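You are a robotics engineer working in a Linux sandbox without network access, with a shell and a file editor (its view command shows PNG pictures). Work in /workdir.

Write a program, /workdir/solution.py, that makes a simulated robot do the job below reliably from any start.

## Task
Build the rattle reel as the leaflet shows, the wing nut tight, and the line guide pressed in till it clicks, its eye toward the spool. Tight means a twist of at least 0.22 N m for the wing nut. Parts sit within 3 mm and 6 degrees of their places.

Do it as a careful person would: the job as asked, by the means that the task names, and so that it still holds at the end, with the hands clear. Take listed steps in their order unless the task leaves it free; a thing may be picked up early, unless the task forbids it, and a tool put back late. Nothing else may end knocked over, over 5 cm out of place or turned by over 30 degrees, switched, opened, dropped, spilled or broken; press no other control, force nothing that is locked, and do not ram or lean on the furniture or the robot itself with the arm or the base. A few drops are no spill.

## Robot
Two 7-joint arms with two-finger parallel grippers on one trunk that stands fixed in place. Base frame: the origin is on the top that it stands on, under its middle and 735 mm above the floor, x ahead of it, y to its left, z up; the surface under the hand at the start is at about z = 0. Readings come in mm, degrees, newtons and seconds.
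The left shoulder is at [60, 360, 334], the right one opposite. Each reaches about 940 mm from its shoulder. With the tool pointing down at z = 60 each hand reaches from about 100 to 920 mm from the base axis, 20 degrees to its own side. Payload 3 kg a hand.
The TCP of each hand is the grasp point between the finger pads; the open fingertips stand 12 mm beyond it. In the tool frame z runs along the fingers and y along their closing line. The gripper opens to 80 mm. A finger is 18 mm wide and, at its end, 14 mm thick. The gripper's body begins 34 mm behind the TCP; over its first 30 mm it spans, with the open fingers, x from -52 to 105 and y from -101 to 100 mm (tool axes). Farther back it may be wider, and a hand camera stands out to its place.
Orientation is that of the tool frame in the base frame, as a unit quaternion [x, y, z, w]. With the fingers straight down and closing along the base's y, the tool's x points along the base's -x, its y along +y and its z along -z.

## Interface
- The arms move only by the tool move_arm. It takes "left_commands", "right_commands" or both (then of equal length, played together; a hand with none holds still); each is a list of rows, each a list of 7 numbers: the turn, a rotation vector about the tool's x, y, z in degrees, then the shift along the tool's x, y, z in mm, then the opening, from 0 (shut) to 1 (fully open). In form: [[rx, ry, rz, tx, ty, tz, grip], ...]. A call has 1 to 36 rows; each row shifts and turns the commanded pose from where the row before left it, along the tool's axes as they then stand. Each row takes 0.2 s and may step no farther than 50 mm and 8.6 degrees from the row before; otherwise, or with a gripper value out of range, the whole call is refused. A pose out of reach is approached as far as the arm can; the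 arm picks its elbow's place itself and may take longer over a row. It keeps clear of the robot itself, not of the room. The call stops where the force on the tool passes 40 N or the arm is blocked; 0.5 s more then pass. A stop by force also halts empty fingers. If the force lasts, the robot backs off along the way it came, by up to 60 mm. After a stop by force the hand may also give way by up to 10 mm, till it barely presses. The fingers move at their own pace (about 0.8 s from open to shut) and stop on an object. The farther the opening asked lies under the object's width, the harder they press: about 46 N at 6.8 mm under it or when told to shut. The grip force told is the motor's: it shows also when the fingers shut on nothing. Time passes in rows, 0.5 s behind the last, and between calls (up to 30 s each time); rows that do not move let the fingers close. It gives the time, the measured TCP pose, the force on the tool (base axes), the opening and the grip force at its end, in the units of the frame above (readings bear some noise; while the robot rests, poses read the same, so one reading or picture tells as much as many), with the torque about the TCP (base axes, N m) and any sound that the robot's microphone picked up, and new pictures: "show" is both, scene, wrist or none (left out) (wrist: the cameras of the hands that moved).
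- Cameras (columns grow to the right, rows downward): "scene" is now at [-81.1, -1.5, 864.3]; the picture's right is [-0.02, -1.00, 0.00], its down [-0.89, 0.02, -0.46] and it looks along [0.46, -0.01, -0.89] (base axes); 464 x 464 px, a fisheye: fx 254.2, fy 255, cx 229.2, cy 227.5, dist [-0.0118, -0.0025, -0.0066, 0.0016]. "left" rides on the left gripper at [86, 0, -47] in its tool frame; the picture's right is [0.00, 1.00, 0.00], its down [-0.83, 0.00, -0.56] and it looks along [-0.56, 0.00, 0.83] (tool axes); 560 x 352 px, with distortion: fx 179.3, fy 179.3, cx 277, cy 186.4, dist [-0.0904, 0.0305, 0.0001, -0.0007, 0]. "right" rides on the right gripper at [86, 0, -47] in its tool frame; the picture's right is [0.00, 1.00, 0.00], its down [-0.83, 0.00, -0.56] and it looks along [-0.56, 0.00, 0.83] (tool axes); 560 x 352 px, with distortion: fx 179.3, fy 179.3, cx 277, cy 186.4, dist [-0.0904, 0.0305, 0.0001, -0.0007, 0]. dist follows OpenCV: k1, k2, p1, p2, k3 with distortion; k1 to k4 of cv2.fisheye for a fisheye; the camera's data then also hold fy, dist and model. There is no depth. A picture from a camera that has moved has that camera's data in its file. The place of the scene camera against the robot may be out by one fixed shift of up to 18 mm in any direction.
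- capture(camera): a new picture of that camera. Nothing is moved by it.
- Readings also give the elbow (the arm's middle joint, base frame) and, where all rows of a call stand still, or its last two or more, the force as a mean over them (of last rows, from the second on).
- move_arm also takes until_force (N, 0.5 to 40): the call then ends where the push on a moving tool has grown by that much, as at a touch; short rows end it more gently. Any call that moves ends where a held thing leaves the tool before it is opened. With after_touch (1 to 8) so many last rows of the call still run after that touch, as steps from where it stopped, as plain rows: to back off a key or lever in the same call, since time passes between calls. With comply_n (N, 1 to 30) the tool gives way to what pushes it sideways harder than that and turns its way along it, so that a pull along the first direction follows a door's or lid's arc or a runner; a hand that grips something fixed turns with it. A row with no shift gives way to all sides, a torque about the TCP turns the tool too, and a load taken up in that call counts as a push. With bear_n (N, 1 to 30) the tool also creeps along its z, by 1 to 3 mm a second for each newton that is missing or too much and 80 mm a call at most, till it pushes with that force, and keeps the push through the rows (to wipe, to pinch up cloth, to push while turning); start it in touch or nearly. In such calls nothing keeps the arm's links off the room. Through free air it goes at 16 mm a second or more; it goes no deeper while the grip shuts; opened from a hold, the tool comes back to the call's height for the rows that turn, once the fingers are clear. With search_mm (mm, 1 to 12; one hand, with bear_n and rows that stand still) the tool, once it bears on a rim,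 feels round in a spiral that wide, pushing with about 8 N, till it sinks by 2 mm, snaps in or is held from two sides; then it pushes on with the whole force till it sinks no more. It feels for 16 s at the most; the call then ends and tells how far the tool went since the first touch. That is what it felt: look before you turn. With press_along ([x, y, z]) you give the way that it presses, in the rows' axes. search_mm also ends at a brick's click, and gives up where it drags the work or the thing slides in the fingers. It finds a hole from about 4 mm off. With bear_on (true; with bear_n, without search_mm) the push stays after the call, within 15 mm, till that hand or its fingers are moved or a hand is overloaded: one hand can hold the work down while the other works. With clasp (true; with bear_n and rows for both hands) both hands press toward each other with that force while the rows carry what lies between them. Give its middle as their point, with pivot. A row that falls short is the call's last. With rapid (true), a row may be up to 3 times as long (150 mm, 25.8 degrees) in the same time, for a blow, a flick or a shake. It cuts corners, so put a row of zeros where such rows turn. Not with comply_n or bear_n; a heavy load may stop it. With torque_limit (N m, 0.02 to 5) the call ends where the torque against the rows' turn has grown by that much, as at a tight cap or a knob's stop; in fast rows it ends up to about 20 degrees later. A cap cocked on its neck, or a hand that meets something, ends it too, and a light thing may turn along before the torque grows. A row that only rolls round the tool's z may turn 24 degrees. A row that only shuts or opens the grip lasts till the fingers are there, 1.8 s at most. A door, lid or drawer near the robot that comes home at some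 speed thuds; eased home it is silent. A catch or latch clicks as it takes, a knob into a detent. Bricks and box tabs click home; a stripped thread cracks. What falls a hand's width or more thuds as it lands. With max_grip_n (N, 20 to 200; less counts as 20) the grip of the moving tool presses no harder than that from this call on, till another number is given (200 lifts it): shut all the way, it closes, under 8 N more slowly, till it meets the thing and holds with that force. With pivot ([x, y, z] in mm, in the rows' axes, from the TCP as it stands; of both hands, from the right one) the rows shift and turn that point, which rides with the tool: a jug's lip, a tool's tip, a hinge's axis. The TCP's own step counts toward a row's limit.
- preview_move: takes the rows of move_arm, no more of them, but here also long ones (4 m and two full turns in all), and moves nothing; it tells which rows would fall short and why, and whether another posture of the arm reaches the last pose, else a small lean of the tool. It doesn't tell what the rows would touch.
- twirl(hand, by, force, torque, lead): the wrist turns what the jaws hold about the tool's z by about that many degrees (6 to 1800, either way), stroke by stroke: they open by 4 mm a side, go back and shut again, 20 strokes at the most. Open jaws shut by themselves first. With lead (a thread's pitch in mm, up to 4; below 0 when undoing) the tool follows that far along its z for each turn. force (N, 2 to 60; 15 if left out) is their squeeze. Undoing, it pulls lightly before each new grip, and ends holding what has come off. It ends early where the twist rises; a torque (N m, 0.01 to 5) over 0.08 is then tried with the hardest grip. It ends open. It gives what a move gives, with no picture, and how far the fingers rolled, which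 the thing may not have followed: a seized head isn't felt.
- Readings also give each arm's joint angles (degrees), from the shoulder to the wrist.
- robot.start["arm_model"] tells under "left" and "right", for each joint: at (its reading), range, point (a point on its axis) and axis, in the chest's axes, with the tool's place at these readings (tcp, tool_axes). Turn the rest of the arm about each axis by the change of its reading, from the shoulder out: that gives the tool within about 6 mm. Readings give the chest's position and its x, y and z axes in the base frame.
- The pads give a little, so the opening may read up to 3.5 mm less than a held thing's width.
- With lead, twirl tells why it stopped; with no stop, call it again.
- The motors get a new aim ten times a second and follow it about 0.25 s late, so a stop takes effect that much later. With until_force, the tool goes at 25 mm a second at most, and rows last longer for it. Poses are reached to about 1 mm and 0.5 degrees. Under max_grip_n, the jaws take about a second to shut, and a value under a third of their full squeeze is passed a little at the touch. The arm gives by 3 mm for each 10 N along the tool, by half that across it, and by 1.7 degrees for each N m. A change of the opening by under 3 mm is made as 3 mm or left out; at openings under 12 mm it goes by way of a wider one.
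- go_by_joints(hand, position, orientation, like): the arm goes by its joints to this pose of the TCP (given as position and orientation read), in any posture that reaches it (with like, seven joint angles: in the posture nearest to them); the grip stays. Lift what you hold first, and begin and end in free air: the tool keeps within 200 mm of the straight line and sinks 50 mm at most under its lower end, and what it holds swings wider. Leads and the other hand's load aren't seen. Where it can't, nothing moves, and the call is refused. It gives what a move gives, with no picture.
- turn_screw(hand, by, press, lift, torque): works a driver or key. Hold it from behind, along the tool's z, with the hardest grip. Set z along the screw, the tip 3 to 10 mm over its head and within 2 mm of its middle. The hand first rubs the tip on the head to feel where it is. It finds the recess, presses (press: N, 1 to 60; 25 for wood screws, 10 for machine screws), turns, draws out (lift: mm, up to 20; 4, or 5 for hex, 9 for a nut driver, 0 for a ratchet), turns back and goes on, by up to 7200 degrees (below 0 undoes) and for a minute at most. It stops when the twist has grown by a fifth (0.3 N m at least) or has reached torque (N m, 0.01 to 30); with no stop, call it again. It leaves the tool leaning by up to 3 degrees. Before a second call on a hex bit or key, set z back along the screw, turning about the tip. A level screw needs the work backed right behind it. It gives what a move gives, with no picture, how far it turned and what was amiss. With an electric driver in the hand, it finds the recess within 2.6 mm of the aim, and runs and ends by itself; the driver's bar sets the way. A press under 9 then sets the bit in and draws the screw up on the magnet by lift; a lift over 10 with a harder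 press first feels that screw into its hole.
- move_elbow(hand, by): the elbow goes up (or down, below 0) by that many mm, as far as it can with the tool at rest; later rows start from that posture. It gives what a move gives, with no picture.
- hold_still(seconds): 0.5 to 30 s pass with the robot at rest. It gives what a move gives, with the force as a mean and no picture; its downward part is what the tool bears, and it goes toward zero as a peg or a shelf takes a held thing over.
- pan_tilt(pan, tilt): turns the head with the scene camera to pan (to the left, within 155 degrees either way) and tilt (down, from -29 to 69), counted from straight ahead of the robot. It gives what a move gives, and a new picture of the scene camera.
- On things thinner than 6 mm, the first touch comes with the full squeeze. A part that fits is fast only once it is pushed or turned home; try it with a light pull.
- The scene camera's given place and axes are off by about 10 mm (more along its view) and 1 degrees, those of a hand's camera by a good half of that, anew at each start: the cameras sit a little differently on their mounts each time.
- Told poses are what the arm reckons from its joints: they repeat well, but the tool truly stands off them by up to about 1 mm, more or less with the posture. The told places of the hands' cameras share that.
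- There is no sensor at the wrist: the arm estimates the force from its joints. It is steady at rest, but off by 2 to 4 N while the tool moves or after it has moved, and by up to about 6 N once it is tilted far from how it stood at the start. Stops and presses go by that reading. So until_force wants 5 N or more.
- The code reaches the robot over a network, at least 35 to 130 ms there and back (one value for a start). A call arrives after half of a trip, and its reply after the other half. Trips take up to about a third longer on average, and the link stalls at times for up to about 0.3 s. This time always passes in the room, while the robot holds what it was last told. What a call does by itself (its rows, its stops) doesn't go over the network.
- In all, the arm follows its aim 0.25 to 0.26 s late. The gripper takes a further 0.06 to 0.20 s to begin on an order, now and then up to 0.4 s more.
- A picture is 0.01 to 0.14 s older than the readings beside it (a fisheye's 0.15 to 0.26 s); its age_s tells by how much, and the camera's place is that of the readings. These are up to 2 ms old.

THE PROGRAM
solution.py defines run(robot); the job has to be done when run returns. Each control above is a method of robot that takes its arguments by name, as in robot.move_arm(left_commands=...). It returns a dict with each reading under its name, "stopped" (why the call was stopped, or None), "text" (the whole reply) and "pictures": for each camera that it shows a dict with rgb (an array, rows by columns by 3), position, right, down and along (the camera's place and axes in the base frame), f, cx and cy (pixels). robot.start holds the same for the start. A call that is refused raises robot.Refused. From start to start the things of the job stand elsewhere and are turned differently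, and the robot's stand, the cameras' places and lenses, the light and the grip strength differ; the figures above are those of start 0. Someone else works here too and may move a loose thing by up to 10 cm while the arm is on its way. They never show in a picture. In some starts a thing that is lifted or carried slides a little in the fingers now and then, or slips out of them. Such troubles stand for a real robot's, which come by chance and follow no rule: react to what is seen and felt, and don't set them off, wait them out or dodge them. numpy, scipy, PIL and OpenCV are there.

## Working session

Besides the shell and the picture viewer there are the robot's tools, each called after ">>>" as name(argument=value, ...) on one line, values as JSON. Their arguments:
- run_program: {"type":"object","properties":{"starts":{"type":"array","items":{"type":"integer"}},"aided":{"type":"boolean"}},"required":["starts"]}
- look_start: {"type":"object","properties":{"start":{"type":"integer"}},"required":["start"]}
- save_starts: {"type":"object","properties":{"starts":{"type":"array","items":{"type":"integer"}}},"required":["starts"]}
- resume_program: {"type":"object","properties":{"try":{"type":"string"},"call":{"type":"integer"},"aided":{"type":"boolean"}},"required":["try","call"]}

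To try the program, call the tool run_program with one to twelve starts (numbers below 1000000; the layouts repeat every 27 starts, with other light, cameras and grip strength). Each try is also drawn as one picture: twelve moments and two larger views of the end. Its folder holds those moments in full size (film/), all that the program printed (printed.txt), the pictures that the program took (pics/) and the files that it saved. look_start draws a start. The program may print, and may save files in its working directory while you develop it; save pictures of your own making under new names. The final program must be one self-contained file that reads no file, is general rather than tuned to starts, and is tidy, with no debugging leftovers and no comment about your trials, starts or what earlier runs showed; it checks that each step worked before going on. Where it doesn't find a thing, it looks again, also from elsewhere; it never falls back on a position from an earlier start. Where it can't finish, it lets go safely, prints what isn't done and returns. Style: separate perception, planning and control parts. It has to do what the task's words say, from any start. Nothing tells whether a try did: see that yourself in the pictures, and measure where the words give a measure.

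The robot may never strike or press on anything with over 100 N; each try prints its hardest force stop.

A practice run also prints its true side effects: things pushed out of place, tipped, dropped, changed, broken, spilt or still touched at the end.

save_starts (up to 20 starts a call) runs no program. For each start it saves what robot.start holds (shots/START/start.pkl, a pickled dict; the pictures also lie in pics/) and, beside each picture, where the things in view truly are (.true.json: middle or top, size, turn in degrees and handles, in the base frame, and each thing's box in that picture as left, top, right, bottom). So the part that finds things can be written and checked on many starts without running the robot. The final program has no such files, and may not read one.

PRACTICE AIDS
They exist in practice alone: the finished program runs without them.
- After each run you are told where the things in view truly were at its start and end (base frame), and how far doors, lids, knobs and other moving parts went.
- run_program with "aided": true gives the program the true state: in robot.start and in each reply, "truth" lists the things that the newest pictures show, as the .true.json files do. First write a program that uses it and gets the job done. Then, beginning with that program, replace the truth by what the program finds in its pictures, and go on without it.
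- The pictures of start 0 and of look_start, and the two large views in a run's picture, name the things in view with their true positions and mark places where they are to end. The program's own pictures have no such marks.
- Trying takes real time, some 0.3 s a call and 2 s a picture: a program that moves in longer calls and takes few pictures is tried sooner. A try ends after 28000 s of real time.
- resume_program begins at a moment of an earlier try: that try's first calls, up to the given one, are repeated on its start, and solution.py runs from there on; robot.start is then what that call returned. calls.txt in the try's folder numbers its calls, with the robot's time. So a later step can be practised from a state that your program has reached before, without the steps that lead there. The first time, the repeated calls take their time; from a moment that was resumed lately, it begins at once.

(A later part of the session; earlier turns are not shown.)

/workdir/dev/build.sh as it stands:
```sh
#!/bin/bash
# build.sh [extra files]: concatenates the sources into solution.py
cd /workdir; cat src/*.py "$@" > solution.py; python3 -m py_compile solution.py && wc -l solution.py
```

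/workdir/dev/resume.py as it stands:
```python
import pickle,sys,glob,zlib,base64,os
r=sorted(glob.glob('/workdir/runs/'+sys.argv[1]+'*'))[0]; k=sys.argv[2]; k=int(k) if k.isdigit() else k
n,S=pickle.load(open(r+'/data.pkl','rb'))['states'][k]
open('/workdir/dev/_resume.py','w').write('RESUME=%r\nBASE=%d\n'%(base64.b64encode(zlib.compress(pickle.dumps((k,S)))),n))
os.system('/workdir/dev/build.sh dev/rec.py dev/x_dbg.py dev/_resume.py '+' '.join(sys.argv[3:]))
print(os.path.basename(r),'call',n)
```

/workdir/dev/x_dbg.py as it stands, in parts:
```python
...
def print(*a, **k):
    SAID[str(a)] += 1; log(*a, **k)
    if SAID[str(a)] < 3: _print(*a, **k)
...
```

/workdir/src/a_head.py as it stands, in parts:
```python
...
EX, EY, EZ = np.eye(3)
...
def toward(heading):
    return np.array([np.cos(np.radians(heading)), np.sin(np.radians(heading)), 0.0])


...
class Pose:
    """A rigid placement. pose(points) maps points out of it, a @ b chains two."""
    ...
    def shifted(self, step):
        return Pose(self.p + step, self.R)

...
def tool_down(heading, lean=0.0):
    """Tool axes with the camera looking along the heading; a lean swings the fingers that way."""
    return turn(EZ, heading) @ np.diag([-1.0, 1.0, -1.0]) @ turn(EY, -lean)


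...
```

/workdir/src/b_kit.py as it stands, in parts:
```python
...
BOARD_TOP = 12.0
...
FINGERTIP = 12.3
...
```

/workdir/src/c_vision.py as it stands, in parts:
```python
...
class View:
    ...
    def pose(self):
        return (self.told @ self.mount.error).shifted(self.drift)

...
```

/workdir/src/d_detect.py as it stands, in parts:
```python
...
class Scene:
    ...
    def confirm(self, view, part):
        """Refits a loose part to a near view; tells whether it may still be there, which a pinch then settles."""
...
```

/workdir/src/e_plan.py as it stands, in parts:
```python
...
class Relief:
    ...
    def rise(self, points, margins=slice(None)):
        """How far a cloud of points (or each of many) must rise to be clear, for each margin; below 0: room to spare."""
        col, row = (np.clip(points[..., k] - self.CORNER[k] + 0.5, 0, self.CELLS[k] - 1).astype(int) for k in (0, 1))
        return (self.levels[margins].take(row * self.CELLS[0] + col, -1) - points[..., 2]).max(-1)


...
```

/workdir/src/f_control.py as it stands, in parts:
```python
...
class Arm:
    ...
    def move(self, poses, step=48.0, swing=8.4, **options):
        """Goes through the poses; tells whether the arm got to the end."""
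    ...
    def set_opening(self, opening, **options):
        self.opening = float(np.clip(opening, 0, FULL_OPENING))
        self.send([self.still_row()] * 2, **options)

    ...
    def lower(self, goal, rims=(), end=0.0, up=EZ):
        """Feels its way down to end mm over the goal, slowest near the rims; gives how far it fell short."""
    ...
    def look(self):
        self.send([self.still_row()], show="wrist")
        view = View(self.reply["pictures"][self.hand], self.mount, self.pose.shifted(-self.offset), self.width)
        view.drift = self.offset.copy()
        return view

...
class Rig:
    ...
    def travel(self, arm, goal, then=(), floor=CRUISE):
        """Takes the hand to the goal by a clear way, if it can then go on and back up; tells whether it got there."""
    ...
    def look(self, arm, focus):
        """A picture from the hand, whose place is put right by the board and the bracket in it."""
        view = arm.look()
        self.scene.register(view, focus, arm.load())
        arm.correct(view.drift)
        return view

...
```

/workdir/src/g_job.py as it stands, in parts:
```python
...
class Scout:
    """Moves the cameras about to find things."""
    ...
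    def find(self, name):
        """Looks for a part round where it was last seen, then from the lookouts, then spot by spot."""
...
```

```bash
cd /workdir; ls runs | tail -30; cat dev/rec.py; cat dev/x_dbg.py | head -120; python3 dev/resume.py 069_start345 12
```

```text
067_start330
067_start331
067_start337
068_start332
068_start333
068_start334
068_start335
068_start336
068_start338
068_start339
068_start340
068_start341
068_start342
068_start343
068_start344
069_start345
069_start346
069_start347
069_start349
069_start350
069_start358
069_start359
069_start361
069_start362
069_start364
069_start365
069_start367
070_start345
071_start362
072_start361


# ---- development recorder
import pickle, time as _time
NAMES = {"spool spacer": "spacer", "spool bushing": "bushing", "red spool half": "red half", "cream spool half": "cream half", "reel bell": "bell", "spool rung": "rung", "drag washer": "washer", "wing nut": "wing nut", "line guide": "guide"}
class Rec:
    def __init__(s, robot):
        s._r = robot; s.start = robot.start; s.Refused = robot.Refused; s.n = 0; s.truth = robot.start.get("truth"); s.last = robot.start; s.spent = {}; s.previews = []; s.short = 0
    def __getattr__(s, name):
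        f = getattr(s._r, name)
        def call(*a, **k):
            t = _time.time(); r = f(*a, **k); s.n += 1
            key = name + ('+pic' if r.get('pictures') else ''); c = s.spent.setdefault(key, [0, 0.]); c[0] += 1; c[1] += _time.time() - t
            if r.get("truth"): s.truth = r["truth"]
            if name == 'preview_move':
                h = list(k)[0][:-9]; s.previews.append((h, s.last[h + '_position'], s.last[h + '_orientation'], s.last[h + '_joint angles'], list(k.values())[0], r['text'])); s.short += 'fall short' in r['text']
            elif 'time' in r:
                s.last = r
                odd = [l for l in r['text'].split('\n') if l and not l.startswith(('left', 'right', 'time', 'chest', 'head', 'stopped in', 'stops so far', 'hardest'))]
                if odd: log('  ODD', s.n, odd, [q for q in r if not q.startswith(('left', 'right', 'time', 'chest', 'head', 'stopped', 'text', 'truth', 'pictures'))])
                if 'out of reach' in r['text']: print('  REACH', s.n, r['text'][:200].replace('\n', ' | '))
            return r
        return call
def pack(view, **k):
    return dict(jpg=cv2.imencode('.png', view.rgb)[1], focal=view.focal, centre=view.centre, dist=view.dist, tool=(view.tool.p, view.tool.R), opening=view.opening, **k)


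# ---- development driver
import traceback, base64, zlib
np.set_printoptions(precision=1, suppress=True, linewidth=170)
VIEWS = []; LOG = open('log.txt', 'w'); _print = print
def log(*a, **k): _print(*a, file=LOG, flush=True, **k)
SAID = Counter()
def print(*a, **k):
    SAID[str(a)] += 1; log(*a, **k)
    if SAID[str(a)] < 3: _print(*a, **k)
def truth_near(robot, name, p):
    c = [t for t in (robot.truth or []) if NAMES.get(t['name']) == name and np.linalg.norm(np.array(t['centre']) - p) < 25]
    return min(c, key=lambda t: np.linalg.norm(np.array(t['centre']) - p)) if c else None
def hook(cls, name, after=None, before=None):
    f = getattr(cls, name)
    def g(self, *a, **k):
        b = before(self, *a, **k) if before else None
        r = f(self, *a, **k)
        if after: after(self, r, b, *a, **k)
        return r
    setattr(cls, name, g)
FITS, SETTLED, _fit, _settle = [], [0], fit, settle
def fit(views, bodies, *a, **k):
    r = _fit(views, bodies, *a, **k); FITS[:] = [(r, bodies[0][0])]; return r
def settle(*a, **k):
    r = _settle(*a, **k); SETTLED.append(r); return r
_send = Arm.send
def _sent(arm, rows, **k):
    r = _send(arm, rows, **k); s = arm.reply['stopped']
    if s and not any(w in s for w in ('as much as was asked', 'left the tool', 'torque')): print(' HARD', arm.robot.n, arm.hand, arm.pose.p, arm.force, s[:80])
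    return r
Arm.send = _sent
def _look(arm, v, b): VIEWS.append((v, pack(v, hand=arm.hand, n=arm.robot.n, truth=arm.robot.truth, held=None if arm.held is None else (arm.held.name, arm.held.pose.p, arm.held.pose.R))))
def _flush():
    for i, x in enumerate(VIEWS):
        if isinstance(x, tuple): x[1]['drift'] = x[0].drift; x[1]['mount'] = (x[0].mount.error.p, x[0].mount.error.R); x[1]['board_colour'] = x[0].mount.board_colour; VIEWS[i] = x[1]
hook(Arm, 'look', _look)
def _fetch(B, T, p0, C, headroom):
    if T is None: log(' no transfer'); return
    arm = B.rig.arms[T.hand]; part = C.part
    log(' take%s %s c%.1f lean %d hd %.0f>%.0f fall %.0f agr %.2f moved' % ('' if headroom != 40 else ' ASIDE tilt %.0f>%.0f' % (part.pose.tilt, T.seat.tilt), T.hand[0], T.cost, np.degrees(np.arcsin(-arm.pose.R[2, 0])), twist_of(arm.pose.R), twist_of((T.seat @ T.grip.pose).R), T.fall, max(SETTLED[-2:])), part.pose.p - p0, 'w %.1f/%.0f' % (arm.width, T.grip.width))
hook(Builder, 'fetch', _fetch, lambda B, C, *a: C.part.pose.p)
def _align(B, end, h0, arm, step, seat, margin):
    log(' held %.2f end %.1f d' % (FITS[-1][0], end), arm.held.pose(arm.grip.pinch) - h0(arm.grip.pinch), Rotation.from_matrix(arm.held.pose.R @ h0.R.T).as_rotvec(degrees=True), 'off', arm.offset, ('yaw %.1f' % B.scene.fitted('red half').pose.yaw if step.carrier != 'bracket' else ''))
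hook(Builder, 'align', _align, lambda B, arm, *a: arm.held.pose)
def _lower(arm, short, b, place, rims=(), end=0, up=None):
    if arm.reply['stopped']: log('  touch', 'holding' if arm.held else 'empty', arm.pose.p - place.p, 'F', arm.force)
hook(Arm, 'lower', _lower)
_so = Arm.set_opening
def _set(arm, o, **k):
    _so(arm, o, **k)
    if o == 0: arm.closed = arm.width
Arm.set_opening = _set
hook(Arm, 'take', lambda arm, r, b, part, grip: r or log('  missed', arm.hand, getattr(arm, 'closed', None), grip.width, grip.pose.local(grip.pinch), grip.pinch, arm.pose.axis))
def _shows(sc, r, b, view, part):
    t = truth_near(ROBOT, part.name, part.middle)
    log(' seen %s %.2f n%d' % (r, FITS[-1][0], len(visible_edges(view, part, sc.solids(part))[0])), FITS[-1][1].pose.p - part.pose.p, 'true', t and (np.array(t['centre']) - part.middle, t['yaw'], t['tilt']))
hook(Scene, 'shows', _shows)
def _search(sc, r, b, views, name, *a, **k): log(' search', name, len(views), [(round(q, 2), x.middle.round(), round(x.pose.tilt)) for q, x in r])
hook(Scene, 'candidates', _search)
hook(Rig, 'unwind', lambda rig, r, b, arm: print('  UNWIND', arm.hand, r))
hook(Arm, 'shove', lambda arm, r, b, s, e: print('  SHOVE', arm.hand, s.p, e.p, s.axis))
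hook(Arm, 'spare_forearm', lambda arm, r, b, rel: arm.robot.n > b[0] and print('  ELBOW', arm.hand, arm.pose.p, b[1], arm.joints, r), lambda arm, rel: (arm.robot.n, arm.joints))
def state(B):
    P = lambda q: (q.p, q.R)
    return dict(fixed=[P(b.pose) for b in (B.scene.board, B.scene.bracket, B.scene.leaflet)], loose=[(b.name, P(b.pose)) for b in B.scene.loose], built=[(b.name, P(b.pose)) for b in B.scene.built],
                arms={h: (P(a.mount.error), a.mount.board_colour, a.offset, a.parked, a.opening) for h, a in B.rig.arms.items()}, model={k: MODEL[k] for k in ('arm_model', 'chest position', 'chest axes')})
def restore(robot, S):
    robot.start = {**robot.start, **S['model']}
    B = Builder(robot, Pose(*S['fixed'][0])); sc = B.scene; sc.bracket.pose = Pose(*S['fixed'][1]); sc.leaflet.pose = Pose(*S['fixed'][2])
    sc.loose, sc.built = ([Body(SHAPES[n], Pose(*p), n) for n, p in S[k]] for k in ('loose', 'built'))
    B.tight = S.get('tight', False); B.scout.last_seen = S.get('last_seen', {})
    for h, (e, c, o, pk, op) in S['arms'].items():
        a = B.rig.arms[h]; a.mount.error = Pose(*e); a.mount.board_colour = c; a.correct(o); a.parked = pk; a.opening = op
    return B
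STATES = {}
def _attempt(B, action, *a):
    if len(B.scene.built) >= globals().get('LAST', 99): raise Stuck('LAST')
    _flush(); k = len(B.scene.built); st = (ROBOT.n, dict(state(B), tight=B.tight, last_seen=dict(B.scout.last_seen))); STATES.setdefault(k, st); STATES['c%d' % ROBOT.n] = st
    log(k, action.__name__, getattr(a[0], 'name', '') if a else '', 'call', ROBOT.n, 't %.0f' % ROBOT.last['time'], 'short', ROBOT.short)
hook(Builder, 'attempt', None, _attempt)
hook(Arm, 'screw_down', lambda arm, r, b, *a: print('  screwed', r[0], round(r[1]), arm.torque[2]))
hook(Arm, 'stroke', lambda arm, r, b, **k: log('  stroke', r[0], round(r[1]), arm.pose.p, arm.force, arm.torque[2], arm.width, arm.joints[[2, 6]]))
hook(Scene, 'stance_of', lambda sc, r, b, v, rung: log('  stance %.2f %.0f' % (r[0], r[1].pose.tilt), len(v)))
_mv = Arm.move
def _move(arm, poses, *a, **k):
    r = _mv(arm, poses, *a, **k)
    if k.get('until_force', 0) > 8: log('  press', k['until_force'], arm.pose.p, arm.clicked)
    elif not r and 'until_force' not in k: print('  STOP', arm.robot.n, arm.pose.p, (arm.reply['stopped'] or 'reach')[:90])
    return r
Arm.move = _move
def run(robot):
    global MODEL, ROBOT
    ROBOT = robot = Rec(robot); B = None
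    try:
        if 'RESUME' in globals():
            first, S = pickle.loads(zlib.decompress(base64.b64decode(RESUME))); B = restore(robot, S); MODEL = robot.start; robot.n = BASE
            experiment(B) if 'experiment' in globals() else B.assemble()
        else:
            MODEL = robot.start; B = Builder(robot, locate_board(robot)); B.build()
        B.withdraw(); print('END call', robot.n, 't %.0f' % robot.last['time'], 'short', robot.short, len(B.undone()))
    except Exception:
        print('FAIL at', B and len(B.scene.built), 'call', robot.n, traceback.format_exc()[-120:].replace('\n', ' ')); log(traceback.format_exc()); log(robot.last['text'][:500])
    _flush(); pickle.dump(dict(views=VIEWS, states=STATES, previews=robot.previews), open('data.pkl', 'wb'))
hook(Arm, 'take_posture', lambda arm, r, b, j: (r and np.abs(arm.joints - j).max() < 15) or print('  POSTURE', arm.hand, r, b, arm.joints, arm.reply['stopped']), lambda arm, j: arm.joints)
2733 solution.py
069_start345 call 373
```

```bash
cd /workdir; cat > dev/x_e.py <<'EOF'

_insp = Scout.inspect_rungs
_cnt = [0]
def _inspect(self):
    _cnt[0] += 1
    if _cnt[0] > 1: return _insp(self)
Scout.inspect_rungs = _inspect
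LAST = 14
EOF
python3 dev/resume.py 069_start345 12 dev/x_e.py
```

```text
2741 solution.py
069_start345 call 373
```

>>> resume_program(try="069_start345", call=373, aided=true)

```text
start 345: the program ran to its end; ended at 918 s after 242 calls; force stops 0; side effects: none; picture: runs/073_start345/film.png
truly, at the start (base frame, mm): spool spacer middle [221.0, -260.0, 18.0], turned 43.0 degrees; spool bushing middle [377.0, -111.0, 47.0], turned -45.0 degrees; red spool half middle [144.0, -69.0, 34.0], turned -45.0 degrees; cream spool half middle [238.0, 26.0, 24.0], turned -45.0 degrees; reel bell middle [162.0, -261.0, 9.0], turned -127.0 degrees; reel bell middle [576.0, -249.0, 21.0], turned -111.0 degrees; reel bell middle [252.0, -356.0, 7.0], turned -64.0 degrees; spool rung middle [451.0, -249.0, 42.0], turned -45.0 degrees; spool rung middle [487.0, -284.0, 42.0], turned -45.0 degrees; spool rung middle [522.0, -320.0, 42.0], turned -45.0 degrees; spool rung middle [490.0, -210.0, 42.0], turned -45.0 degrees; spool rung middle [525.0, -245.0, 42.0], turned -45.0 degrees; spool rung middle [561.0, -281.0, 42.0], turned -45.0 degrees; drag washer middle [419.0, -153.0, 22.0], turned -45.0 degrees; wing nut middle [354.0, -303.0, 22.0], turned -50.0 degrees; line guide middle [430.0, -411.0, 49.0], turned -45.0 degrees
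truly, at the end (base frame, mm): red spool half middle [303.0, -216.0, 65.0], turned -56.0 degrees; cream spool half middle [303.0, -216.0, 99.0], turned 125.0 degrees; spool rung middle [319.0, -182.0, 73.0], turned -35.0 degrees; spool rung middle [282.0, -185.0, 73.0], turned -71.0 degrees; spool rung middle [341.0, -213.0, 73.0], turned -124.0 degrees; spool rung middle [265.0, -219.0, 73.0], turned -60.0 degrees; spool rung middle [325.0, -247.0, 73.0], turned -66.0 degrees; drag washer middle [304.0, -216.0, 114.0], turned -30.0 degrees; wing nut middle [285.0, -62.0, 22.0], turned -30.0 degrees; line guide middle [430.0, -412.0, 49.0], turned -45.0 degrees; reel bracket middle [288.0, -199.0, 70.0], turned -45.0 degrees; reel parts board middle [320.0, -168.0, 18.0], turned -45.0 degrees; reel leaflet middle [523.0, 13.0, 133.0], turned -43.0 degrees
Trying again: the cream half won't go onto the rungs.
Trying again: the cream half won't go onto the rungs.
Trying again: a rung doesn't stand upright.
Trying again: the rung isn't where it was.
  ELBOW left [ 321.4 -175.3  131.4] [-18.1  76.1  69.9 133.9  -0.6  -0.3  87. ] [ 26.4  28.8  28.  125.2  97.3  44.5  28.5] True
Trying again: a rung doesn't stand upright.
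FAIL at 14 call 615  raise Stuck('LAST')                                                         ^^^^^^^^^^^^^^^^^^^ <run_path>.Stuck: LAST
```

```bash
cd /workdir; cut -c1-200 runs/073_start345/log.txt | grep -v "^  ODD" | head -120
```

```text
12 place_part cream half call 373 t 589 short 0
 take l c0.1 lean 0 hd -98>-96 fall 0 agr 0.88 moved [ 0.3  0.3 -0.1] w 25.0/26
 held 0.77 end 0.0 d [-0.3 -0.1 -0.2] [ 0.3 -0.2 -0.8] off [ 0.3 -0.3 -1.5] yaw 70.7
  touch holding [ 0.1 -0.8  6.9] F [-0.2 -1.   0.3]
  touch holding [ 0.1  0.3 10. ] F [-0.2 -1.8 -2. ]
  touch holding [ 0.  -0.9  6.4] F [ 0.5 -0.1  0.3]
  touch holding [ 0.2 -1.1  6. ] F [-0.6  0.  -1.3]
  touch holding [-0.5 -0.3  6.2] F [-1.2  0.1 -1. ]
Trying again: the cream half won't go onto the rungs.
12 place_part cream half call 428 t 659 short 0
 search cream half 1 []
 take l c0.2 lean 0 hd -134>168 fall 0 agr 0.16 moved [ 0.9 -1.  -0. ] w 24.2/26
 held 0.77 end 0.0 d [-2.7 -0.1  5.5] [0.3 3.2 3.5] off [ 0.   0.1 -2. ] yaw 62.1
  touch holding [ 0.4 -1.1  9.3] F [ 1.1 -1.9 -0.9]
  touch holding [-0.1  0.  11.2] F [-0.2 -1.  -0.3]
  touch holding [-0.4 -0.7 11.9] F [ 1.3 -0.9 -1.3]
  touch holding [-0.  -0.9 12.9] F [-0.4 -0.9 -0.2]
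  touch holding [ 0.3 -0.4 13.4] F [ 0.2 -2.   0.3]
  touch holding [-0.   0.2 13.2] F [-1.2 -0.5 -0.1]
Trying again: the cream half won't go onto the rungs.
  touch holding [-0.2  0.3  1.5] F [ 0.8 -0.9 -1. ]
12 place_part cream half call 493 t 740 short 0
  stance 0.65 8 3
Trying again: a rung doesn't stand upright.
11 place_part rung call 505 t 755 short 0
 search rung 1 [(np.float64(0.46), array([ 308., -116.,   23.]), 86)]
Trying again: the rung isn't where it was.
11 place_part rung call 510 t 763 short 0
 search rung 1 []
 take l c3.1 lean 20 hd -69>66 fall 0 agr 0.00 moved [ 1.  -1.8 -0. ] w 8.5/10
  ELBOW left [ 321.4 -175.3  131.4] [-18.1  76.1  69.9 133.9  -0.6  -0.3  87. ] [ 26.4  28.8  28.  125.2  97.3  44.5  28.5] True
 held 0.92 end 3.0 d [ 0.4 -0.   0.3] [-0.   0.7 -0. ] off [-0.  -1.4 -0.8] yaw 66.1
 seen True 0.86 n96 [ 0.3 -0.4 -0.1] true (array([-0.3, -1. ,  0.2]), -34.0, 180)
12 place_part cream half call 531 t 799 short 0
  stance 0.90 0 3
  stance 0.86 0 3
  stance 0.73 11 3
Trying again: a rung doesn't stand upright.
11 place_part rung call 543 t 819 short 0
 search rung 1 []
 take l c0.9 lean 6 hd -99>-99 fall 0 agr 0.05 moved [-0.8 -1.7 -0.5] w 8.8/10
 held 0.66 end 3.0 d [-0.  -0.2 -0.1] [0.1 2.1 0. ] off [ 0.4 -0.3 -1.9] yaw 64.4
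 seen True 0.73 n96 [0.  0.1 0. ] true (array([-0.2,  0.8, -0. ]), -101.0, 0)
12 place_part cream half call 563 t 846 short 0
  stance 0.79 0 3
  stance 0.79 0 3
  stance 0.87 0 3
  stance 0.87 0 3
  stance 0.90 0 3
  stance 0.89 0 3
 take l c0.3 lean 0 hd -23>-138 fall 0 agr 0.84 moved [ 0.  -0.7  0.1] w 25.0/26
 held 0.75 end 0.0 d [-0.3 -0.  -0.8] [0.2 0.5 0.6] off [ 0.3  0.  -1.1] yaw 64.7
 seen True 0.77 n440 [-0.1  0.3 -0.3] true (array([-0. ,  0. , -0.1]), 125.0, 0)
13 place_part washer call 595 t 896 short 0
 take l c0.5 lean 0 hd -120>-105 fall 3 agr 0.67 moved [-0.   0.1  0. ] w 23.8/26
 held 0.87 end 3.8 d [-0.3 -0.  -0.3] [-0.  2.  0.] off [ 0.4 -0.1 -2. ] 
 seen True 0.83 n104 [-0.1 -0.3 -0.2] true (array([ 0.1, -0.7,  0.1]), -30.0, 0)
FAIL at 14 call 615  raise Stuck('LAST')                                                         ^^^^^^^^^^^^^^^^^^^ <run_path>.Stuck: LAST 
Traceback (most recent call last):
  File "solution.py", line 2724, in run
    experiment(B) if 'experiment' in globals() else B.assemble()
                                                    ~~~~~~~~~~^^
  File "solution.py", line 2559, in assemble
    self.attempt(self.place_part, step)
    ~~~~~~~~~~~~^^^^^^^^^^^^^^^^^^^^^^^
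  File "solution.py", line 2643, in g
    b = before(self, *a, **k) if before else None
        ~~~~~~^^^^^^^^^^^^^^^
  File "solution.py", line 2704, in _attempt
    if len(B.scene.built) >= globals().get('LAST', 99): raise Stuck('LAST')
                                                        ^^^^^^^^^^^^^^^^^^^
<run_path>.Stuck: LAST

time: 918.2
left_position: [303.7, -214.6, 152.1]
left_orientation: [0.793, 0.609, -0.013, 0.01]
left_wrist_force: [1.6, 1.3, -1.4]
left_mean force: [1.6, 1.24, -1.33]
left_wrist_torque: [-0.13, 0.19, -0.27]
left_width: 32.8
left_grasp_force: 0.0
left_joint angles: [37.0, 29.6, 31.5, 111.3, -20.3, 43.1, -25.1]
left_elbow: [207.0, 194.9, 573.9]
right_position: [24.3, -924.5, 314.6]
right_orientation: [0.632, 0.761, 0.092, -0.115]
right_wrist_force: [1.3, -1.0, -0.6]
right_mean force: [1.36, -1.02
```

View /workdir/runs/073_start345/film.png

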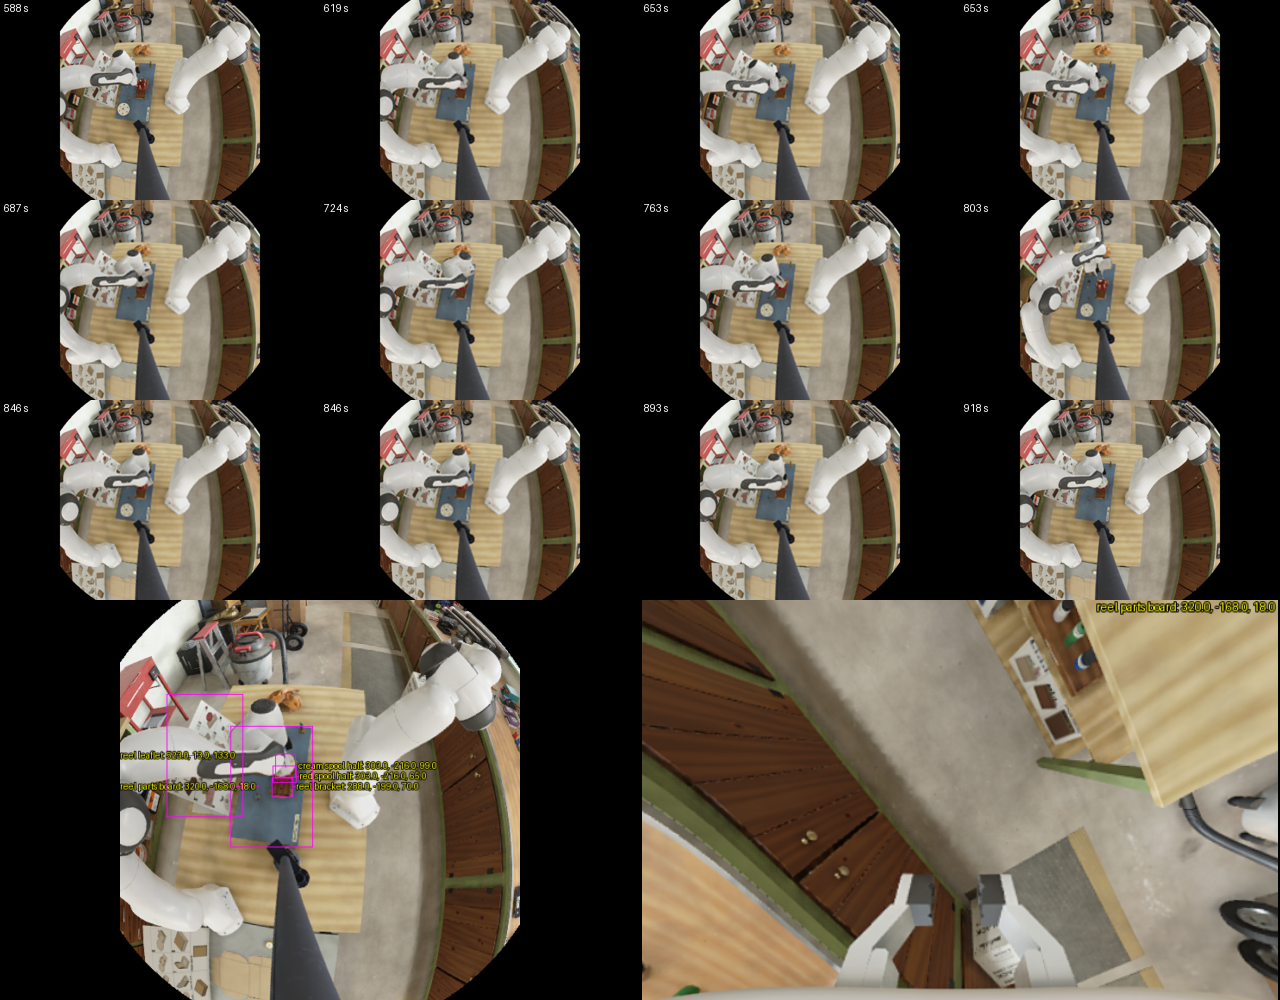

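```bash
cd /workdir; for r in 070_start345 071_start362 072_start361; do echo == $r; grep -v "^  ODD" runs/$r/log.txt | cut -c1-170 | head -12; done; echo; grep -v "^  ODD" runs/069_start362/log.txt | cut -c1-190 | sed -n '/^13 place_part washer/,$p' | head -90
```

```text
== 070_start345
0 [17, 0, 0, 0, 0, 0]
1 [15, 10, 0, 0, 14, 12]
2 [0, 17, 14, 14, 17, 17]
3 [16, 17, 17, 16, 0, 14]
4 [0, 0, 15, 0, 15, 0]
END call 552 t 828 short 0 6
== 071_start362
0 [0, 0, 0, 0, 0, 0]
1 [10, 12, 10, 11, 0, 0]
2 [0, 0, 14, 17, 0, 13]
3 [10, 0, 17, 0, 0, 17]
4 [0, 0, 0, 0, 0, 15]
END call 577 t 869 short 0 6
== 072_start361
0 [0, 0, 0, 0, 0, 0]
1 [12, 0, 0, 0, 10, 0]
2 [14, 0, 8, 0, 0, 17]
3 [13, 10, 14, 12, 12, 0]
4 [17, 0, 0, 9, 13, 15]
END call 501 t 763 short 0 6

13 place_part washer call 426 t 670 short 0
 take l c0.7 lean 0 hd -180>-75 fall 4 agr 0.67 moved [-0.1  0.1 -0. ] w 24.9/26
  STOP 438 [ 388.3 -169.5  111.4] stopped in row 6 (left hand): the held thing left the tool; the commanded pose is now the 
Trying again: the washer slipped out of the fingers.
13 place_part washer call 440 t 686 short 0
 search washer 3 [(np.float64(0.6), array([ 399., -162.,   13.]), 0)]
  SHOVE right [ 425.  -182.1   27.7] [326.  -83.1  27.7] [-0.2 -0.2 -0.9]
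Trying again: no washer lies where a hand can take it.
13 place_part washer call 465 t 737 short 0
 search washer 3 [(np.float64(0.73), array([ 397., -160.,   14.]), 0)]
  missed left 0.0 26 [-6.  -0.  11.8] [0.  0.  1.5] [ 0. -0. -1.]
Trying again: the fingers missed the washer.
13 place_part washer call 492 t 776 short 0
 search washer 3 [(np.float64(0.52), array([ 397., -159.,   13.]), 0)]
  SHOVE right [ 449.8 -206.7   27.5] [ 350.8 -107.7   27.5] [-0.2 -0.2 -0.9]
Trying again: no washer lies where a hand can take it.
13 place_part washer call 517 t 826 short 0
 search washer 3 [(np.float64(0.59), array([ 390., -153.,   14.]), 0)]
  SHOVE right [ 415.9 -173.2   27.7] [316.9 -74.2  27.7] [-0.2 -0.2 -0.9]
Trying again: no washer lies where a hand can take it.
13 place_part washer call 537 t 867 short 0
 search washer 3 [(np.float64(0.77), array([ 380., -143.,   14.]), 0)]
  SHOVE right [ 406.1 -163.2   27.8] [307.1 -64.2  27.8] [-0.2 -0.2 -0.9]
Trying again: no washer lies where a hand can take it.
13 place_part washer call 557 t 907 short 0
 search washer 3 [(np.float64(0.71), array([ 377., -140.,   13.]), 0)]
  SHOVE right [ 403.1 -160.4   27.7] [304.1 -61.4  27.7] [-0.2 -0.2 -0.9]
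Trying again: no washer lies where a hand can take it.
13 place_part washer call 577 t 946 short 0
 search washer 3 [(np.float64(0.8), array([298., -62.,  14.]), 0)]
  missed left 0.0 26 [ 0.   0.  11.8] [0.  0.  1.5] [-0. -0. -1.]
Trying again: the fingers missed the washer.
13 place_part washer call 604 t 987 short 0
 search washer 3 [(np.float64(0.59), array([306., -58.,  14.]), 0)]
  STOP 626 [305.4 -58.6  30.8] stopped in row 2 (left hand): the held thing left the tool; the commanded pose is now the 
 take l c1.6 lean 0 hd -60>-90 fall 0 agr 0.70 moved [ 0.4  0.2 -0. ] w 0.0/26
Trying again: the washer slipped out of the fingers.
13 place_part washer call 627 t 1019 short 0
 search washer 3 [(np.float64(0.58), array([305., -59.,  14.]), 0)]
  STOP 649 [305.3 -58.7  35. ] stopped in row 3 (left hand): the held thing left the tool; the commanded pose is now the 
 take l c1.6 lean 0 hd -60>-90 fall 0 agr 0.71 moved [ 0.1 -0.  -0. ] w 0.0/26
Trying again: the washer slipped out of the fingers.
13 place_part washer call 650 t 1051 short 0
 search washer 3 [(np.float64(0.56), array([304., -59.,  14.]), 0)]
 HARD 672 left [304.5 -59.3  27.5] [-0.4  1.   1.3] stopped in row 2 (left hand): the force on the tool passed its limit at 40 N (th
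  STOP 672 [304.5 -59.3  27.5] stopped in row 2 (left hand): the force on the tool passed its limit at 40 N (the readings
 take l c1.4 lean 0 hd -45>-90 fall 0 agr 0.68 moved [ 0.4 -0.  -0. ] w 0.0/26
Trying again: the washer slipped out of the fingers.
13 place_part washer call 673 t 1082 short 0
 search washer 3 [(np.float64(0.6), array([302., -57.,  14.]), 0)]
  STOP 695 [302.  -57.3  33.7] stopped in row 2 (left hand): the held thing left the tool; the commanded pose is now the 
 take l c1.3 lean 0 hd -75>-90 fall 0 agr 0.71 moved [ 0.3 -0.3 -0. ] w 0.0/26
Trying again: the washer slipped out of the fingers.
13 place_part washer call 696 t 1110 short 0
 search washer 3 [(np.float64(0.57), array([302., -56.,  13.]), 0)]
  SHOVE left [325.3 -79.3  25.2] [226.3  19.7  25.2] [ 0.  0. -1.]
Trying again: no washer lies where a hand can take it.
13 place_part washer call 716 t 1157 short 0
 search washer 3 [(np.float64(0.72), array([207.,  37.,  13.]), 0)]
  SHOVE right [214.2  62.8  25.2] [190.9 -24.1  25.2] [ 0.  0. -1.]
Trying again: no washer lies where a hand can take it.
13 place_part washer call 740 t 1201 short 0
  REACH 751 time: 1217.0 | left_position: [421.8, 262.6, 429.1] | left_orientation: [0.13, 0.992, -0.001, -0.009] | left_wrist_force: [-2.0, -0.1, 0.4] | left_wrist_torque: [-0.19, -0.27, -0
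  ELBOW right [183.  -49.6 129.4] [ 10.5 -29.8  77.4 170.9 -23.9  15.4 -70.6] [ 11.  -28.2  75.2 170.5 -29.3  16.2 -66.8] True
 search washer 3 [(np.float64(0.73), array([187., -43.,  14.]), 0)]
  UNWIND right True
 take l c2.0 lean 0 hd -135>-75 fall 0 agr 0.57 moved [-0.8  0.3 -0. ] w 23.8/26
  STOP 769 [219.1 -90.2 113.5] stopped in row 4 (left hand): the held thing left the tool; the commanded pose is now the 
Trying again: the washer slipped out of the fingers.
13 place_part washer call 771 t 1248 short 0
 search washer 3 [(np.float64(0.72), array([199., -59.,  13.]), 0)]
 take l c1.5 lean 0 hd -105>-15 fall 0 agr 0.64 moved [-0.5 -0.3  0. ] w 24.4/26
 held 0.41 end 0.1 d [-0.2 -0.  -0.9] [0.  0.9 0. ] off [ 0.3  0.3 -0.5] 
 seen True 0.76 n102 [ 0.7 -0.2 -0.7] true (array([-2.2, -0.2,  0.1]), 71.0, 0)
14 place_part wing nut call 803 t 1290 short 0
 take l c0.4 lean 0 hd -62>-15 fall 0 agr 0.61 moved [ 0.5 -0.8  0. ] w 17.1/18
 held 0.56 end 1.5 d [-0.2 -0.1 -1. ] [-0.  -1.8 -1.6] off [ 0.4  0.1 -0.7] 
 seen True 0.57 n225 [-0.2  0.1  0.6] true (array([-1.1, -0.2, -0.4]), 165.0, 0)
15 tighten  call 823 t 1312 short 0
  stroke False 170 [ 305.6 -214.1  136.4] [-0.8  1.7  6. ] 0.11 17.1 [  26.9 -105.2]
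  stroke False 181 [ 305.5 -213.6  137. ] [0.1 1.3 4.4] -0.03 16.8 [  30.1 -104. ]
  stroke False 181 [ 305.6 -214.3  135.3] [ 1.2 -0.1  1. ] 0.05 17.1 [  32.4 -104. ]
  stroke False 181 [ 305.1 -214.3  136. ] [ 2.2 -1.1  0.5] 0.01 16.8 [  32.4 -104.4]
  stroke False 181 [ 304.6 -213.5  135.3] [ 0.4 -1.6  0.4] 0.06 17.1 [  32.8 -104.7]
  stroke False 180 [ 305.1 -213.8  134.2] [-0.8 -0.4 -1.2] 0.08 17.1 [  34.2 -104.3]
  stroke False 179 [ 305.3 -213.9  133.7] [0.  0.1 0.2] -0.14 17.1 [  33.8 -104. ]
  stroke False 180 [ 305.2 -213.7  132.9] [-0.8  0.3  0.8] 0.11 17.1 [  34.2 -104.9]
  stroke False 180 [ 305.3 -213.7  131.8] [-0.3  0.7 -0.4] -0.15 17.1 [  35.3 -103.5]
  stroke False 181 [ 305.2 -213.6  132.1] [-2.6 -0.6  0.2] 0.08 16.8 [  35.  -104.4]
  stroke False 180 [ 305.3 -214.   130.8] [-0.2  0.5 -0.1] -0.09 17.1 [  34.2 -104.4]
```

```bash
cd /workdir; cat src/b_kit.py; sed -n 1,80p dev/off.py
```

```text
# ======================================================================================
# The kit and the robot: shapes in their own frames (a part's origin is the middle of its foot)
# ======================================================================================

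BOARD_TOP = 12.0
BOARD_HALF = (280.0, 140.0)
BRACKET_ON_BOARD = Pose([0, -45, BOARD_TOP])
LEAFLET_BEHIND_BOARD = Pose([10, 168, 0])
BRACKET_TOP = 19.0
AXLE_AT, AXLE_TOP = (22.5, 0.0), 116.0
NUT_SEAT = 103.0
THREAD, PITCH = 7.7, 1.25  # how far the wing nut is screwed down to its seat, and how far by one turn
GUIDE_HOLE_AT = (-57.5, 0.0)
DISC_RADIUS, DISC_TOP = 52.0, 12.0
RUNG_HOLES = [38.1 * toward(60 * k)[:2] for k in range(6)]
BELL_PINS = [22.0 * toward(30 + 120 * k)[:2] for k in range(3)]
PIN_TOP = 41.0

# Where the board holds the parts that have a holder.
HOLDERS = {
    "bushing": [(0, 80, 12)],
    "washer": [(60, 80, 20)],
    "rung": [(x, y, 16) for x in (150, 200, 250) for y in (35, 90)],
    "guide": [(250, -95, 18)],
}


def board_shape():
    shape = Shape().block((-BOARD_HALF[0], -BOARD_HALF[1], 0), (*BOARD_HALF, BOARD_TOP))
    for y in (35, 90):
        shape.block((130, y - 13, 12), (270, y + 13, 30))
    for x, y, _ in HOLDERS["rung"]:
        shape.ring(5.3, 30, (x, y), dark=True)
    shape.block((237, -108, 12), (263, -82, 27))
    for end, side in itertools.product((-1, 1), repeat=2):
        shape.block((end * 53.5, -45 + side * 38.5, 12), (end * 83.5, -45 + side * 48.5, 20))
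    for end in (-1, 1):
        shape.block((end * 83.5, -70, 12), (end * 93.5, -20, 20))
    for x in (150, 200, 250):
        shape.solid_cylinder(1.6, 12, 22, (x, -35))
    shape.solid_cylinder(3.5, 12, 22, (-60, 80)).solid_cylinder(3.5, 12, 34, (0, 80))
    return shape.solid_cylinder(3.5, 12, 26, (60, 80)).solid_cylinder(8, 12, 20, (60, 80))


def bracket_shape():
    shape = Shape().block((-82.3, -37.4, 0), (82.3, 37.4, BRACKET_TOP))
    return shape.cylinder(4, BRACKET_TOP, AXLE_TOP - 0.7, AXLE_AT).ring(4, BRACKET_TOP, GUIDE_HOLE_AT, dark=True)


def spool_shape(hub_radius, height, pins=(), rungs=()):
    shape = Shape().cylinder(DISC_RADIUS, 0, DISC_TOP).cylinder(hub_radius, DISC_TOP, height)
    shape.ring(6.5, height, dark=True)
    for at in RUNG_HOLES:
        if any(np.linalg.norm(at - rung) < 5 for rung in rungs):
            shape.cylinder(4.95, DISC_TOP, 54.8, at, foot=False)
        else:
            shape.ring(5.1, DISC_TOP - (0.7 if pins else 0.0), at, dark=True)
    for at in pins:
        shape.wall(1.5, DISC_TOP, 1.5, PIN_TOP - 1, at).solid_cylinder(1.5, DISC_TOP, PIN_TOP, at)
    return shape


def bell_shape():
    shape = Shape().ring(8.5, 0.5).ring(4.0, 17.4).ring(2.3, 17.9, dark=True)
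    profile = [(8.5, 0.5), (7.25, 5.0), (6.8, 12.0), (5.7, 15.5), (4.1, 17.3)]
    for (r0, z0), (r1, z1) in zip(profile, profile[1:]):
        shape.wall(r0, z0, r1, z1).solid_cylinder(r1, 0, z1)
    return shape.solid_cylinder(8.5, 0, 0.8).solid_cylinder(7.8, 0, 2.5)


def nut_shape():
    shape = Shape().cylinder(8.9, 0, 10.3).ring(4.0, 10.3, dark=True).ring(4.0, 0, dark=True)
    for side in (-1, 1):
        wing = Pose([side * 13.9, 0, 14.1], turn(EX, 90))
        shape.ring(6.45, -1.9, frame=wing).ring(6.45, 1.9, frame=wing).solid_cylinder(6.45, -1.9, 1.9, frame=wing)
    return shape


def guide_shape():
    shape = Shape().ring(6.3, 9).wall(6.3, 9, 6.3, 42).solid_cylinder(6.3, 9, 43).solid_cylinder(4, 0, 9)
    eye = Pose([0, 0, 52], turn(EY, 90))
    for x in (-3.0, 3.0):
        shape.ring(8.8, x, frame=eye).ring(4.7, x, frame=eye)
    return shape.solid_cylinder(9, -3.15, 3.15, frame=eye)


def leaflet_shape():
    """The sheet leans back from its foot, which is the origin."""
    sheet = Pose(R=turn(EX, 63))
    shape = Shape().line(*sheet([(-210, 0, 0), (-210, 297, 0), (210, 297, 0), (210, 0, 0), (-210, 0, 0)]))
    for y in range(0, 297, 27):
        shape.solid_box((-210, y, -6), (210, y + 27, 0), sheet)
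    return shape


def stand_shape():
    """The feet of the head's mast and of the arms."""
    shape = Shape().solid_cylinder(46, 0, 115).solid_cylinder(30, 0, 140)
    shape.solid_box((-105, -25, 88), (71.5, 25, 113)).solid_box((-105, -20.5, 88), (75.5, 20.5, 113))
    for y in (-360, 360):
        shape.solid_cylinder(75, 0, 140, (60, y))
        shape.solid_box((-95, y - 100, 0), (95, y + 100, 25)).solid_box((-95, y - 75, 0), (60, y + 75, 140))
    return shape


BOARD = board_shape()
LABEL = Shape().solid_box((-265, -134.5, 0), (-155, -118.5, BOARD_TOP + 1))
LEAFLET = leaflet_shape()
STAND = stand_shape()
MASTS = Shape().solid_cylinder(35, 0, 900).solid_cylinder(75, 0, 400, (60, 360)).solid_cylinder(75, 0, 400, (60, -360))
BRACKET = bracket_shape()
RUNG_HEAD = Shape().cylinder(4.95, 47, 50.8, foot=False)
SHAPES = {
    "spacer": Shape().cylinder(12, 0, 12).ring(4.2, 12, dark=True).ring(4.2, 0, dark=True),
    "bushing": Shape().cylinder(6.2, 0.7, 68.3).ring(4.3, 68.3, dark=True),
    "red half": spool_shape(11, 44, BELL_PINS),
    "bell": bell_shape(),
    "rung": Shape().cylinder(4.95, 1.2, 50.8),
    "cream half": spool_shape(13, 24),
    "washer": Shape().cylinder(12.9, 0, 3).ring(4.4, 3),
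    "wing nut": nut_shape(),
    "guide": guide_shape(),
}

# How a part is turned when it has come to rest other than on its foot.
LYING = {"spacer": turn(EX, 90), "bushing": turn(EX, 90), "bell": turn(EX, 97), "rung": turn(EX, 90),
         "wing nut": turn(EX, 123), "guide": turn(EY, 90)}
# These are told by their edges: a rung has the table's colour, and the bushing nearly the bracket's.
RODS = ("rung", "bushing")
LOOKALIKES = [{"spacer", "wing nut"}]
# The turn about its axis after which a part looks the same; round parts aren't listed.
PERIODS = {"red half": 120, "cream half": 60, "wing nut": 180, "guide": 180}

# Colours against the board's, as logarithms of red / green, blue / green and green: the usual one,
# how it changes from shade to light, and how much it varies. Glossy things take on the colours round them.
COLOURS = {
    "board": [((0.0, 0.0, -0.05), (0.0, 0.0, 0.3), 1.0)],
    "table": [((0.29, -0.42, 0.3), (-0.03, 0.09, 0.25), 1.0)],
    "spacer": [((0.16, -0.16, 0.6), (0.0, 0.02, 0.2), 1.0)],
    "bushing": [((0.52, -0.45, -0.8), (-0.09, 0.15, 0.1), 1.0), ((0.52, -0.55, -0.15), (-0.09, 0.1, 0.35), 1.5)],
    "red half": [((0.95, -0.2, -0.5), (-0.3, 0.04, 0.4), 1.0)],
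    "bell": [((0.39, -0.92, -0.12), (-0.07, 0.22, 0.3), 1.0)],
    "bell by the red half": [((0.75, -0.88, -0.62), (-0.24, 0.06, 0.4), 2.5)],
    "rung": [((0.29, -0.41, 0.42), (-0.03, 0.05, 0.2), 1.0)],
    "cream half": [((0.18, -0.22, 0.55), (-0.01, 0.03, 0.2), 1.0)],
    "washer": [((0.15, -0.09, -0.77), (0.0, 0.0, 0.12), 1.0)],
    "wing nut": [((0.16, -0.14, 0.1), (0.0, 0.02, 0.35), 1.0), ((0.26, -0.29, -0.14), (-0.02, 0.03, 0.15), 0.8)],
    "guide": [((-0.4, -0.52, -0.07), (0.1, 0.08, 0.15), 1.0)],
}

CAMERA_IN_TOOL = Pose([85.7, 0.0, -47.6], turn(EY, -34.2) @ turn(EZ, 90))
FINGERTIP = 12.3
FULL_OPENING = 80.0


@functools.lru_cache(maxsize=64)
def gripper_shape(opening):
    shape = Shape().solid_box((-23, -102, -60), (23, 102, -33))
    for side in (-1, 1):
        y = side * opening / 2
        shape.solid_box((-9, y, -6.5), (9, y + side * 14.5, FINGERTIP))
        shape.solid_box((-10.5, y + side * 8, -14), (10.5, y + side * 21, -6.5))
        shape.solid_box((-10.5, y + side * 12, -34), (10.5, y + side * 26.5, -14))
    return shape


def finger_marks(opening):
    """The borders between the black pads and the white fingers."""
    shape = Shape()
    for side in (-1, 1):
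        y = side * (opening / 2 + 9.0)
        out = y + side * 5.3
        shape.line((-7, y, -6.5), (9, y, -6.5), (9, y, 9.3), (9, out, 9.3), (9, out, -6.5))
    return shape
import sys,time; sys.path.insert(0,'dev')
from tools import *
from tools import _A
def builder(run,k):
    d=pickle.load(open(glob.glob('runs/'+run)[0]+'/data.pkl','rb')); sc,arms=loadstate(d,k)
    for h in arms: arms[h].hand=h
    B=Builder.__new__(Builder); B.scene=sc; B.arms=list(arms.values()); B.rig=_A(); B.rig.arms=arms; B.scout=_A(); B.scout.last_seen={}; B.balks=Counter(); B.shove=lambda part: setattr(B,"shoved",shoves(part,sc,B.arms)); return B
def show(C,goal,n=4):
    for i in range(n):
        T=C.best()
        if T is None: print('  none'); break
        a,b=C.part.pose@T.grip.pose,T.seat@T.grip.pose
        print('  ','direct' if C.goal is goal else 'aside',T.hand,'c%.1f'%T.cost,'pick hd %.0f'%twist_of(a.R),a.axis,'place',b.p.round(),'hd %.0f'%twist_of(b.R),b.axis,'tilt %.0f'%T.seat.tilt); C.reject(T,False)
```

```bash
cd /workdir; cat > dev/x_wash.py <<'EOF'

def experiment(B):
    sc, rig = B.scene, B.rig
    arm = rig.arms['left']
    def washer():
        for p in [p for p in sc.loose if p.name == 'washer']:
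            B.scout.last_seen['washer'] = p.middle; sc.loose.remove(p)
        sc.empty_spots.clear()
        B.scout.find('washer')
        return next(p for p in sc.loose if p.name == 'washer')
    def truth():
        t = [t for t in ROBOT.truth if t['name'] == 'drag washer']
        return t and np.array(t[0]['centre'])
    part = washer()
    modes = [('touch', 0, 0), ('bear', 0, 0), ('up', 0, 0), ('soft', 0, 0), ('touch', 15, 6), ('bear', 15, 6), ('touch', 0, 0), ('bear', 0, 0), ('up', 0, 0), ('soft', 0, 0), ('touch', 20, 7), ('touch', 0, 0), ('shove', 0, 0), ('drag', 0, 0), ('shove', 15, 0)]
    for mode, lean, side in modes:
        R = tool_down(-50, lean)
        side = side * (-np.sign(R[2, 0]) if lean else 0)
        def tool_at(spot):
            low = min((R @ [x, 0, FINGERTIP])[2] for x in (-9, 9))
            p = spot - R @ [side, 0, 11]; p[2] = BOARD_TOP - low
            return Pose(p, R)
        arm.opening = 40.0 if mode not in ('shove', 'drag') else 0.0
        if not rig.travel(arm, tool_at(part.middle).shifted(58 * EZ)):
            print('no way', mode); continue
        if not sc.confirm(rig.look(arm, part.middle), part):
            part = washer(); rig.travel(arm, tool_at(part.middle).shifted(58 * EZ)); sc.confirm(rig.look(arm, part.middle), part)
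        t0 = truth()
        pick = tool_at(part.middle)
        if mode in ('shove', 'drag'):
            way = toward(135 if mode == 'shove' and not lean else -45 if mode == 'drag' else 135)
            start = pick.shifted(-30 * way) if mode == 'shove' else pick.shifted(3 * EZ + 7 * toward(40))
            arm.move([start.shifted(20 * EZ)]); arm.lower(start, end=-4); z = arm.pose.p[2] - start.p[2]; f = arm.force
            ok = arm.move([arm.aim.shifted((60 if mode == 'shove' else 40) * way)], step=5.0, **({'until_force': 12} if mode == 'shove' else {'bear_n': 4}))
            z2 = arm.pose.p[2] - start.p[2]; f2 = arm.force; arm.aim = arm.pose
            arm.rise(60, 20.0); arm.set_opening(40); rig.look(arm, part.middle)
            print(mode, lean, 'z %.1f %.1f' % (z, z2), f, f2, ok, 'moved', truth() - t0)
            part = washer(); continue
        arm.move([pick.shifted(20 * EZ)]); arm.lower(pick, end=-4)
        z, f = arm.pose.p[2] - pick.p[2], arm.force
        if mode == 'up': arm.move([arm.aim.shifted(0.5 * EZ)])
        arm.set_opening(0, **({'bear_n': 3} if mode == 'bear' else {'max_grip_n': 20} if mode == 'soft' else {}))
        w, z1, f1 = arm.width, arm.pose.p[2] - pick.p[2], arm.force
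        arm.aim = arm.pose
        if w > 15:
            arm.move([arm.aim.shifted(10 * EZ), arm.aim.shifted(26 * EZ)], step=5.0); w1 = arm.width
            top = arm.aim.shifted(40 * EZ)
            arm.move([top, top.shifted(40 * EX), top, pick.shifted(15 * EZ)]); w2 = arm.width
            arm.lower(pick, end=-1)
        else: w1 = w2 = -1
        arm.set_opening(40, max_grip_n=200); arm.rise(58, 20.0)
        print(mode, lean, 'err', t0 - part.middle, 'z %.1f %.1f' % (z, z1), f[2], f1[2], 'w', w, w1, w2)
EOF
python3 dev/resume.py 069_start362 c577 dev/x_wash.py
```

```text
2785 solution.py
069_start362 call 577
```

>>> resume_program(try="069_start362", call=577, aided=true)

```text
start 362: the program ran to its end; ended at 1345 s after 340 calls; force stops 0; side effects: none; picture: runs/074_start362/film.png
truly, at the start (base frame, mm): spool spacer middle [192.0, -129.0, 18.0], turned -110.0 degrees; spool bushing middle [377.0, -111.0, 47.0], turned -45.0 degrees; red spool half middle [105.0, -176.0, 31.0], turned -142.0 degrees; cream spool half middle [173.0, 67.0, 24.0], turned 134.0 degrees; reel bell middle [560.0, -344.0, 9.0], turned 24.0 degrees; reel bell middle [296.0, -47.0, 21.0], turned -35.0 degrees; reel bell middle [308.0, -304.0, 21.0], turned -142.0 degrees; spool rung middle [451.0, -249.0, 42.0], turned -45.0 degrees; spool rung middle [487.0, -284.0, 42.0], turned -45.0 degrees; spool rung middle [522.0, -320.0, 42.0], turned -45.0 degrees; spool rung middle [490.0, -210.0, 42.0], turned -45.0 degrees; spool rung middle [525.0, -245.0, 42.0], turned -45.0 degrees; spool rung middle [561.0, -281.0, 42.0], turned -45.0 degrees; drag washer middle [419.0, -153.0, 22.0], turned -45.0 degrees; wing nut middle [470.0, -163.0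, 22.0], turned -153.0 degrees; line guide middle [430.0, -411.0, 49.0], turned -45.0 degrees
truly, at the end (base frame, mm): red spool half middle [304.0, -214.0, 65.0], turned -43.0 degrees; cream spool half middle [304.0, -214.0, 99.0], turned 78.0 degrees; reel bell middle [326.0, -219.0, 64.0], turned 54.0 degrees; reel bell middle [290.0, -230.0, 64.0], turned 162.0 degrees; reel bell middle [297.0, -193.0, 64.0], turned 71.0 degrees; spool rung middle [333.0, -240.0, 73.0], turned -58.0 degrees; spool rung middle [268.0, -225.0, 73.0], turned 21.0 degrees; spool rung middle [277.0, -189.0, 73.0], turned -58.0 degrees; spool rung middle [340.0, -203.0, 73.0], turned -57.0 degrees; spool rung middle [296.0, -251.0, 73.0], turned -107.0 degrees; spool rung middle [313.0, -177.0, 73.0], turned -86.0 degrees; drag washer middle [304.0, -215.0, 114.0], turned 49.0 degrees; wing nut middle [227.0, -34.0, 22.0], turned 119.0 degrees; line guide middle [430.0, -412.0, 49.0], turned -45.0 degrees; orange cloth middle [659.0, -479.0, 22.0], its own corners [[566.0, -492.0, 13.0], [646.0, -501.0, 1.0], [671.0, -584.0, 20.0], [679.0, -371.0, 1.0]], 25% lying open; reel leaflet middle [512.0, -3.0, 133.0], turned -45.0 degrees
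FAIL at 13 call 917 r()   File "solution.py", line 2743, in washer     return next(p for p in sc.loose if p.name == 'washer') StopIteration
```

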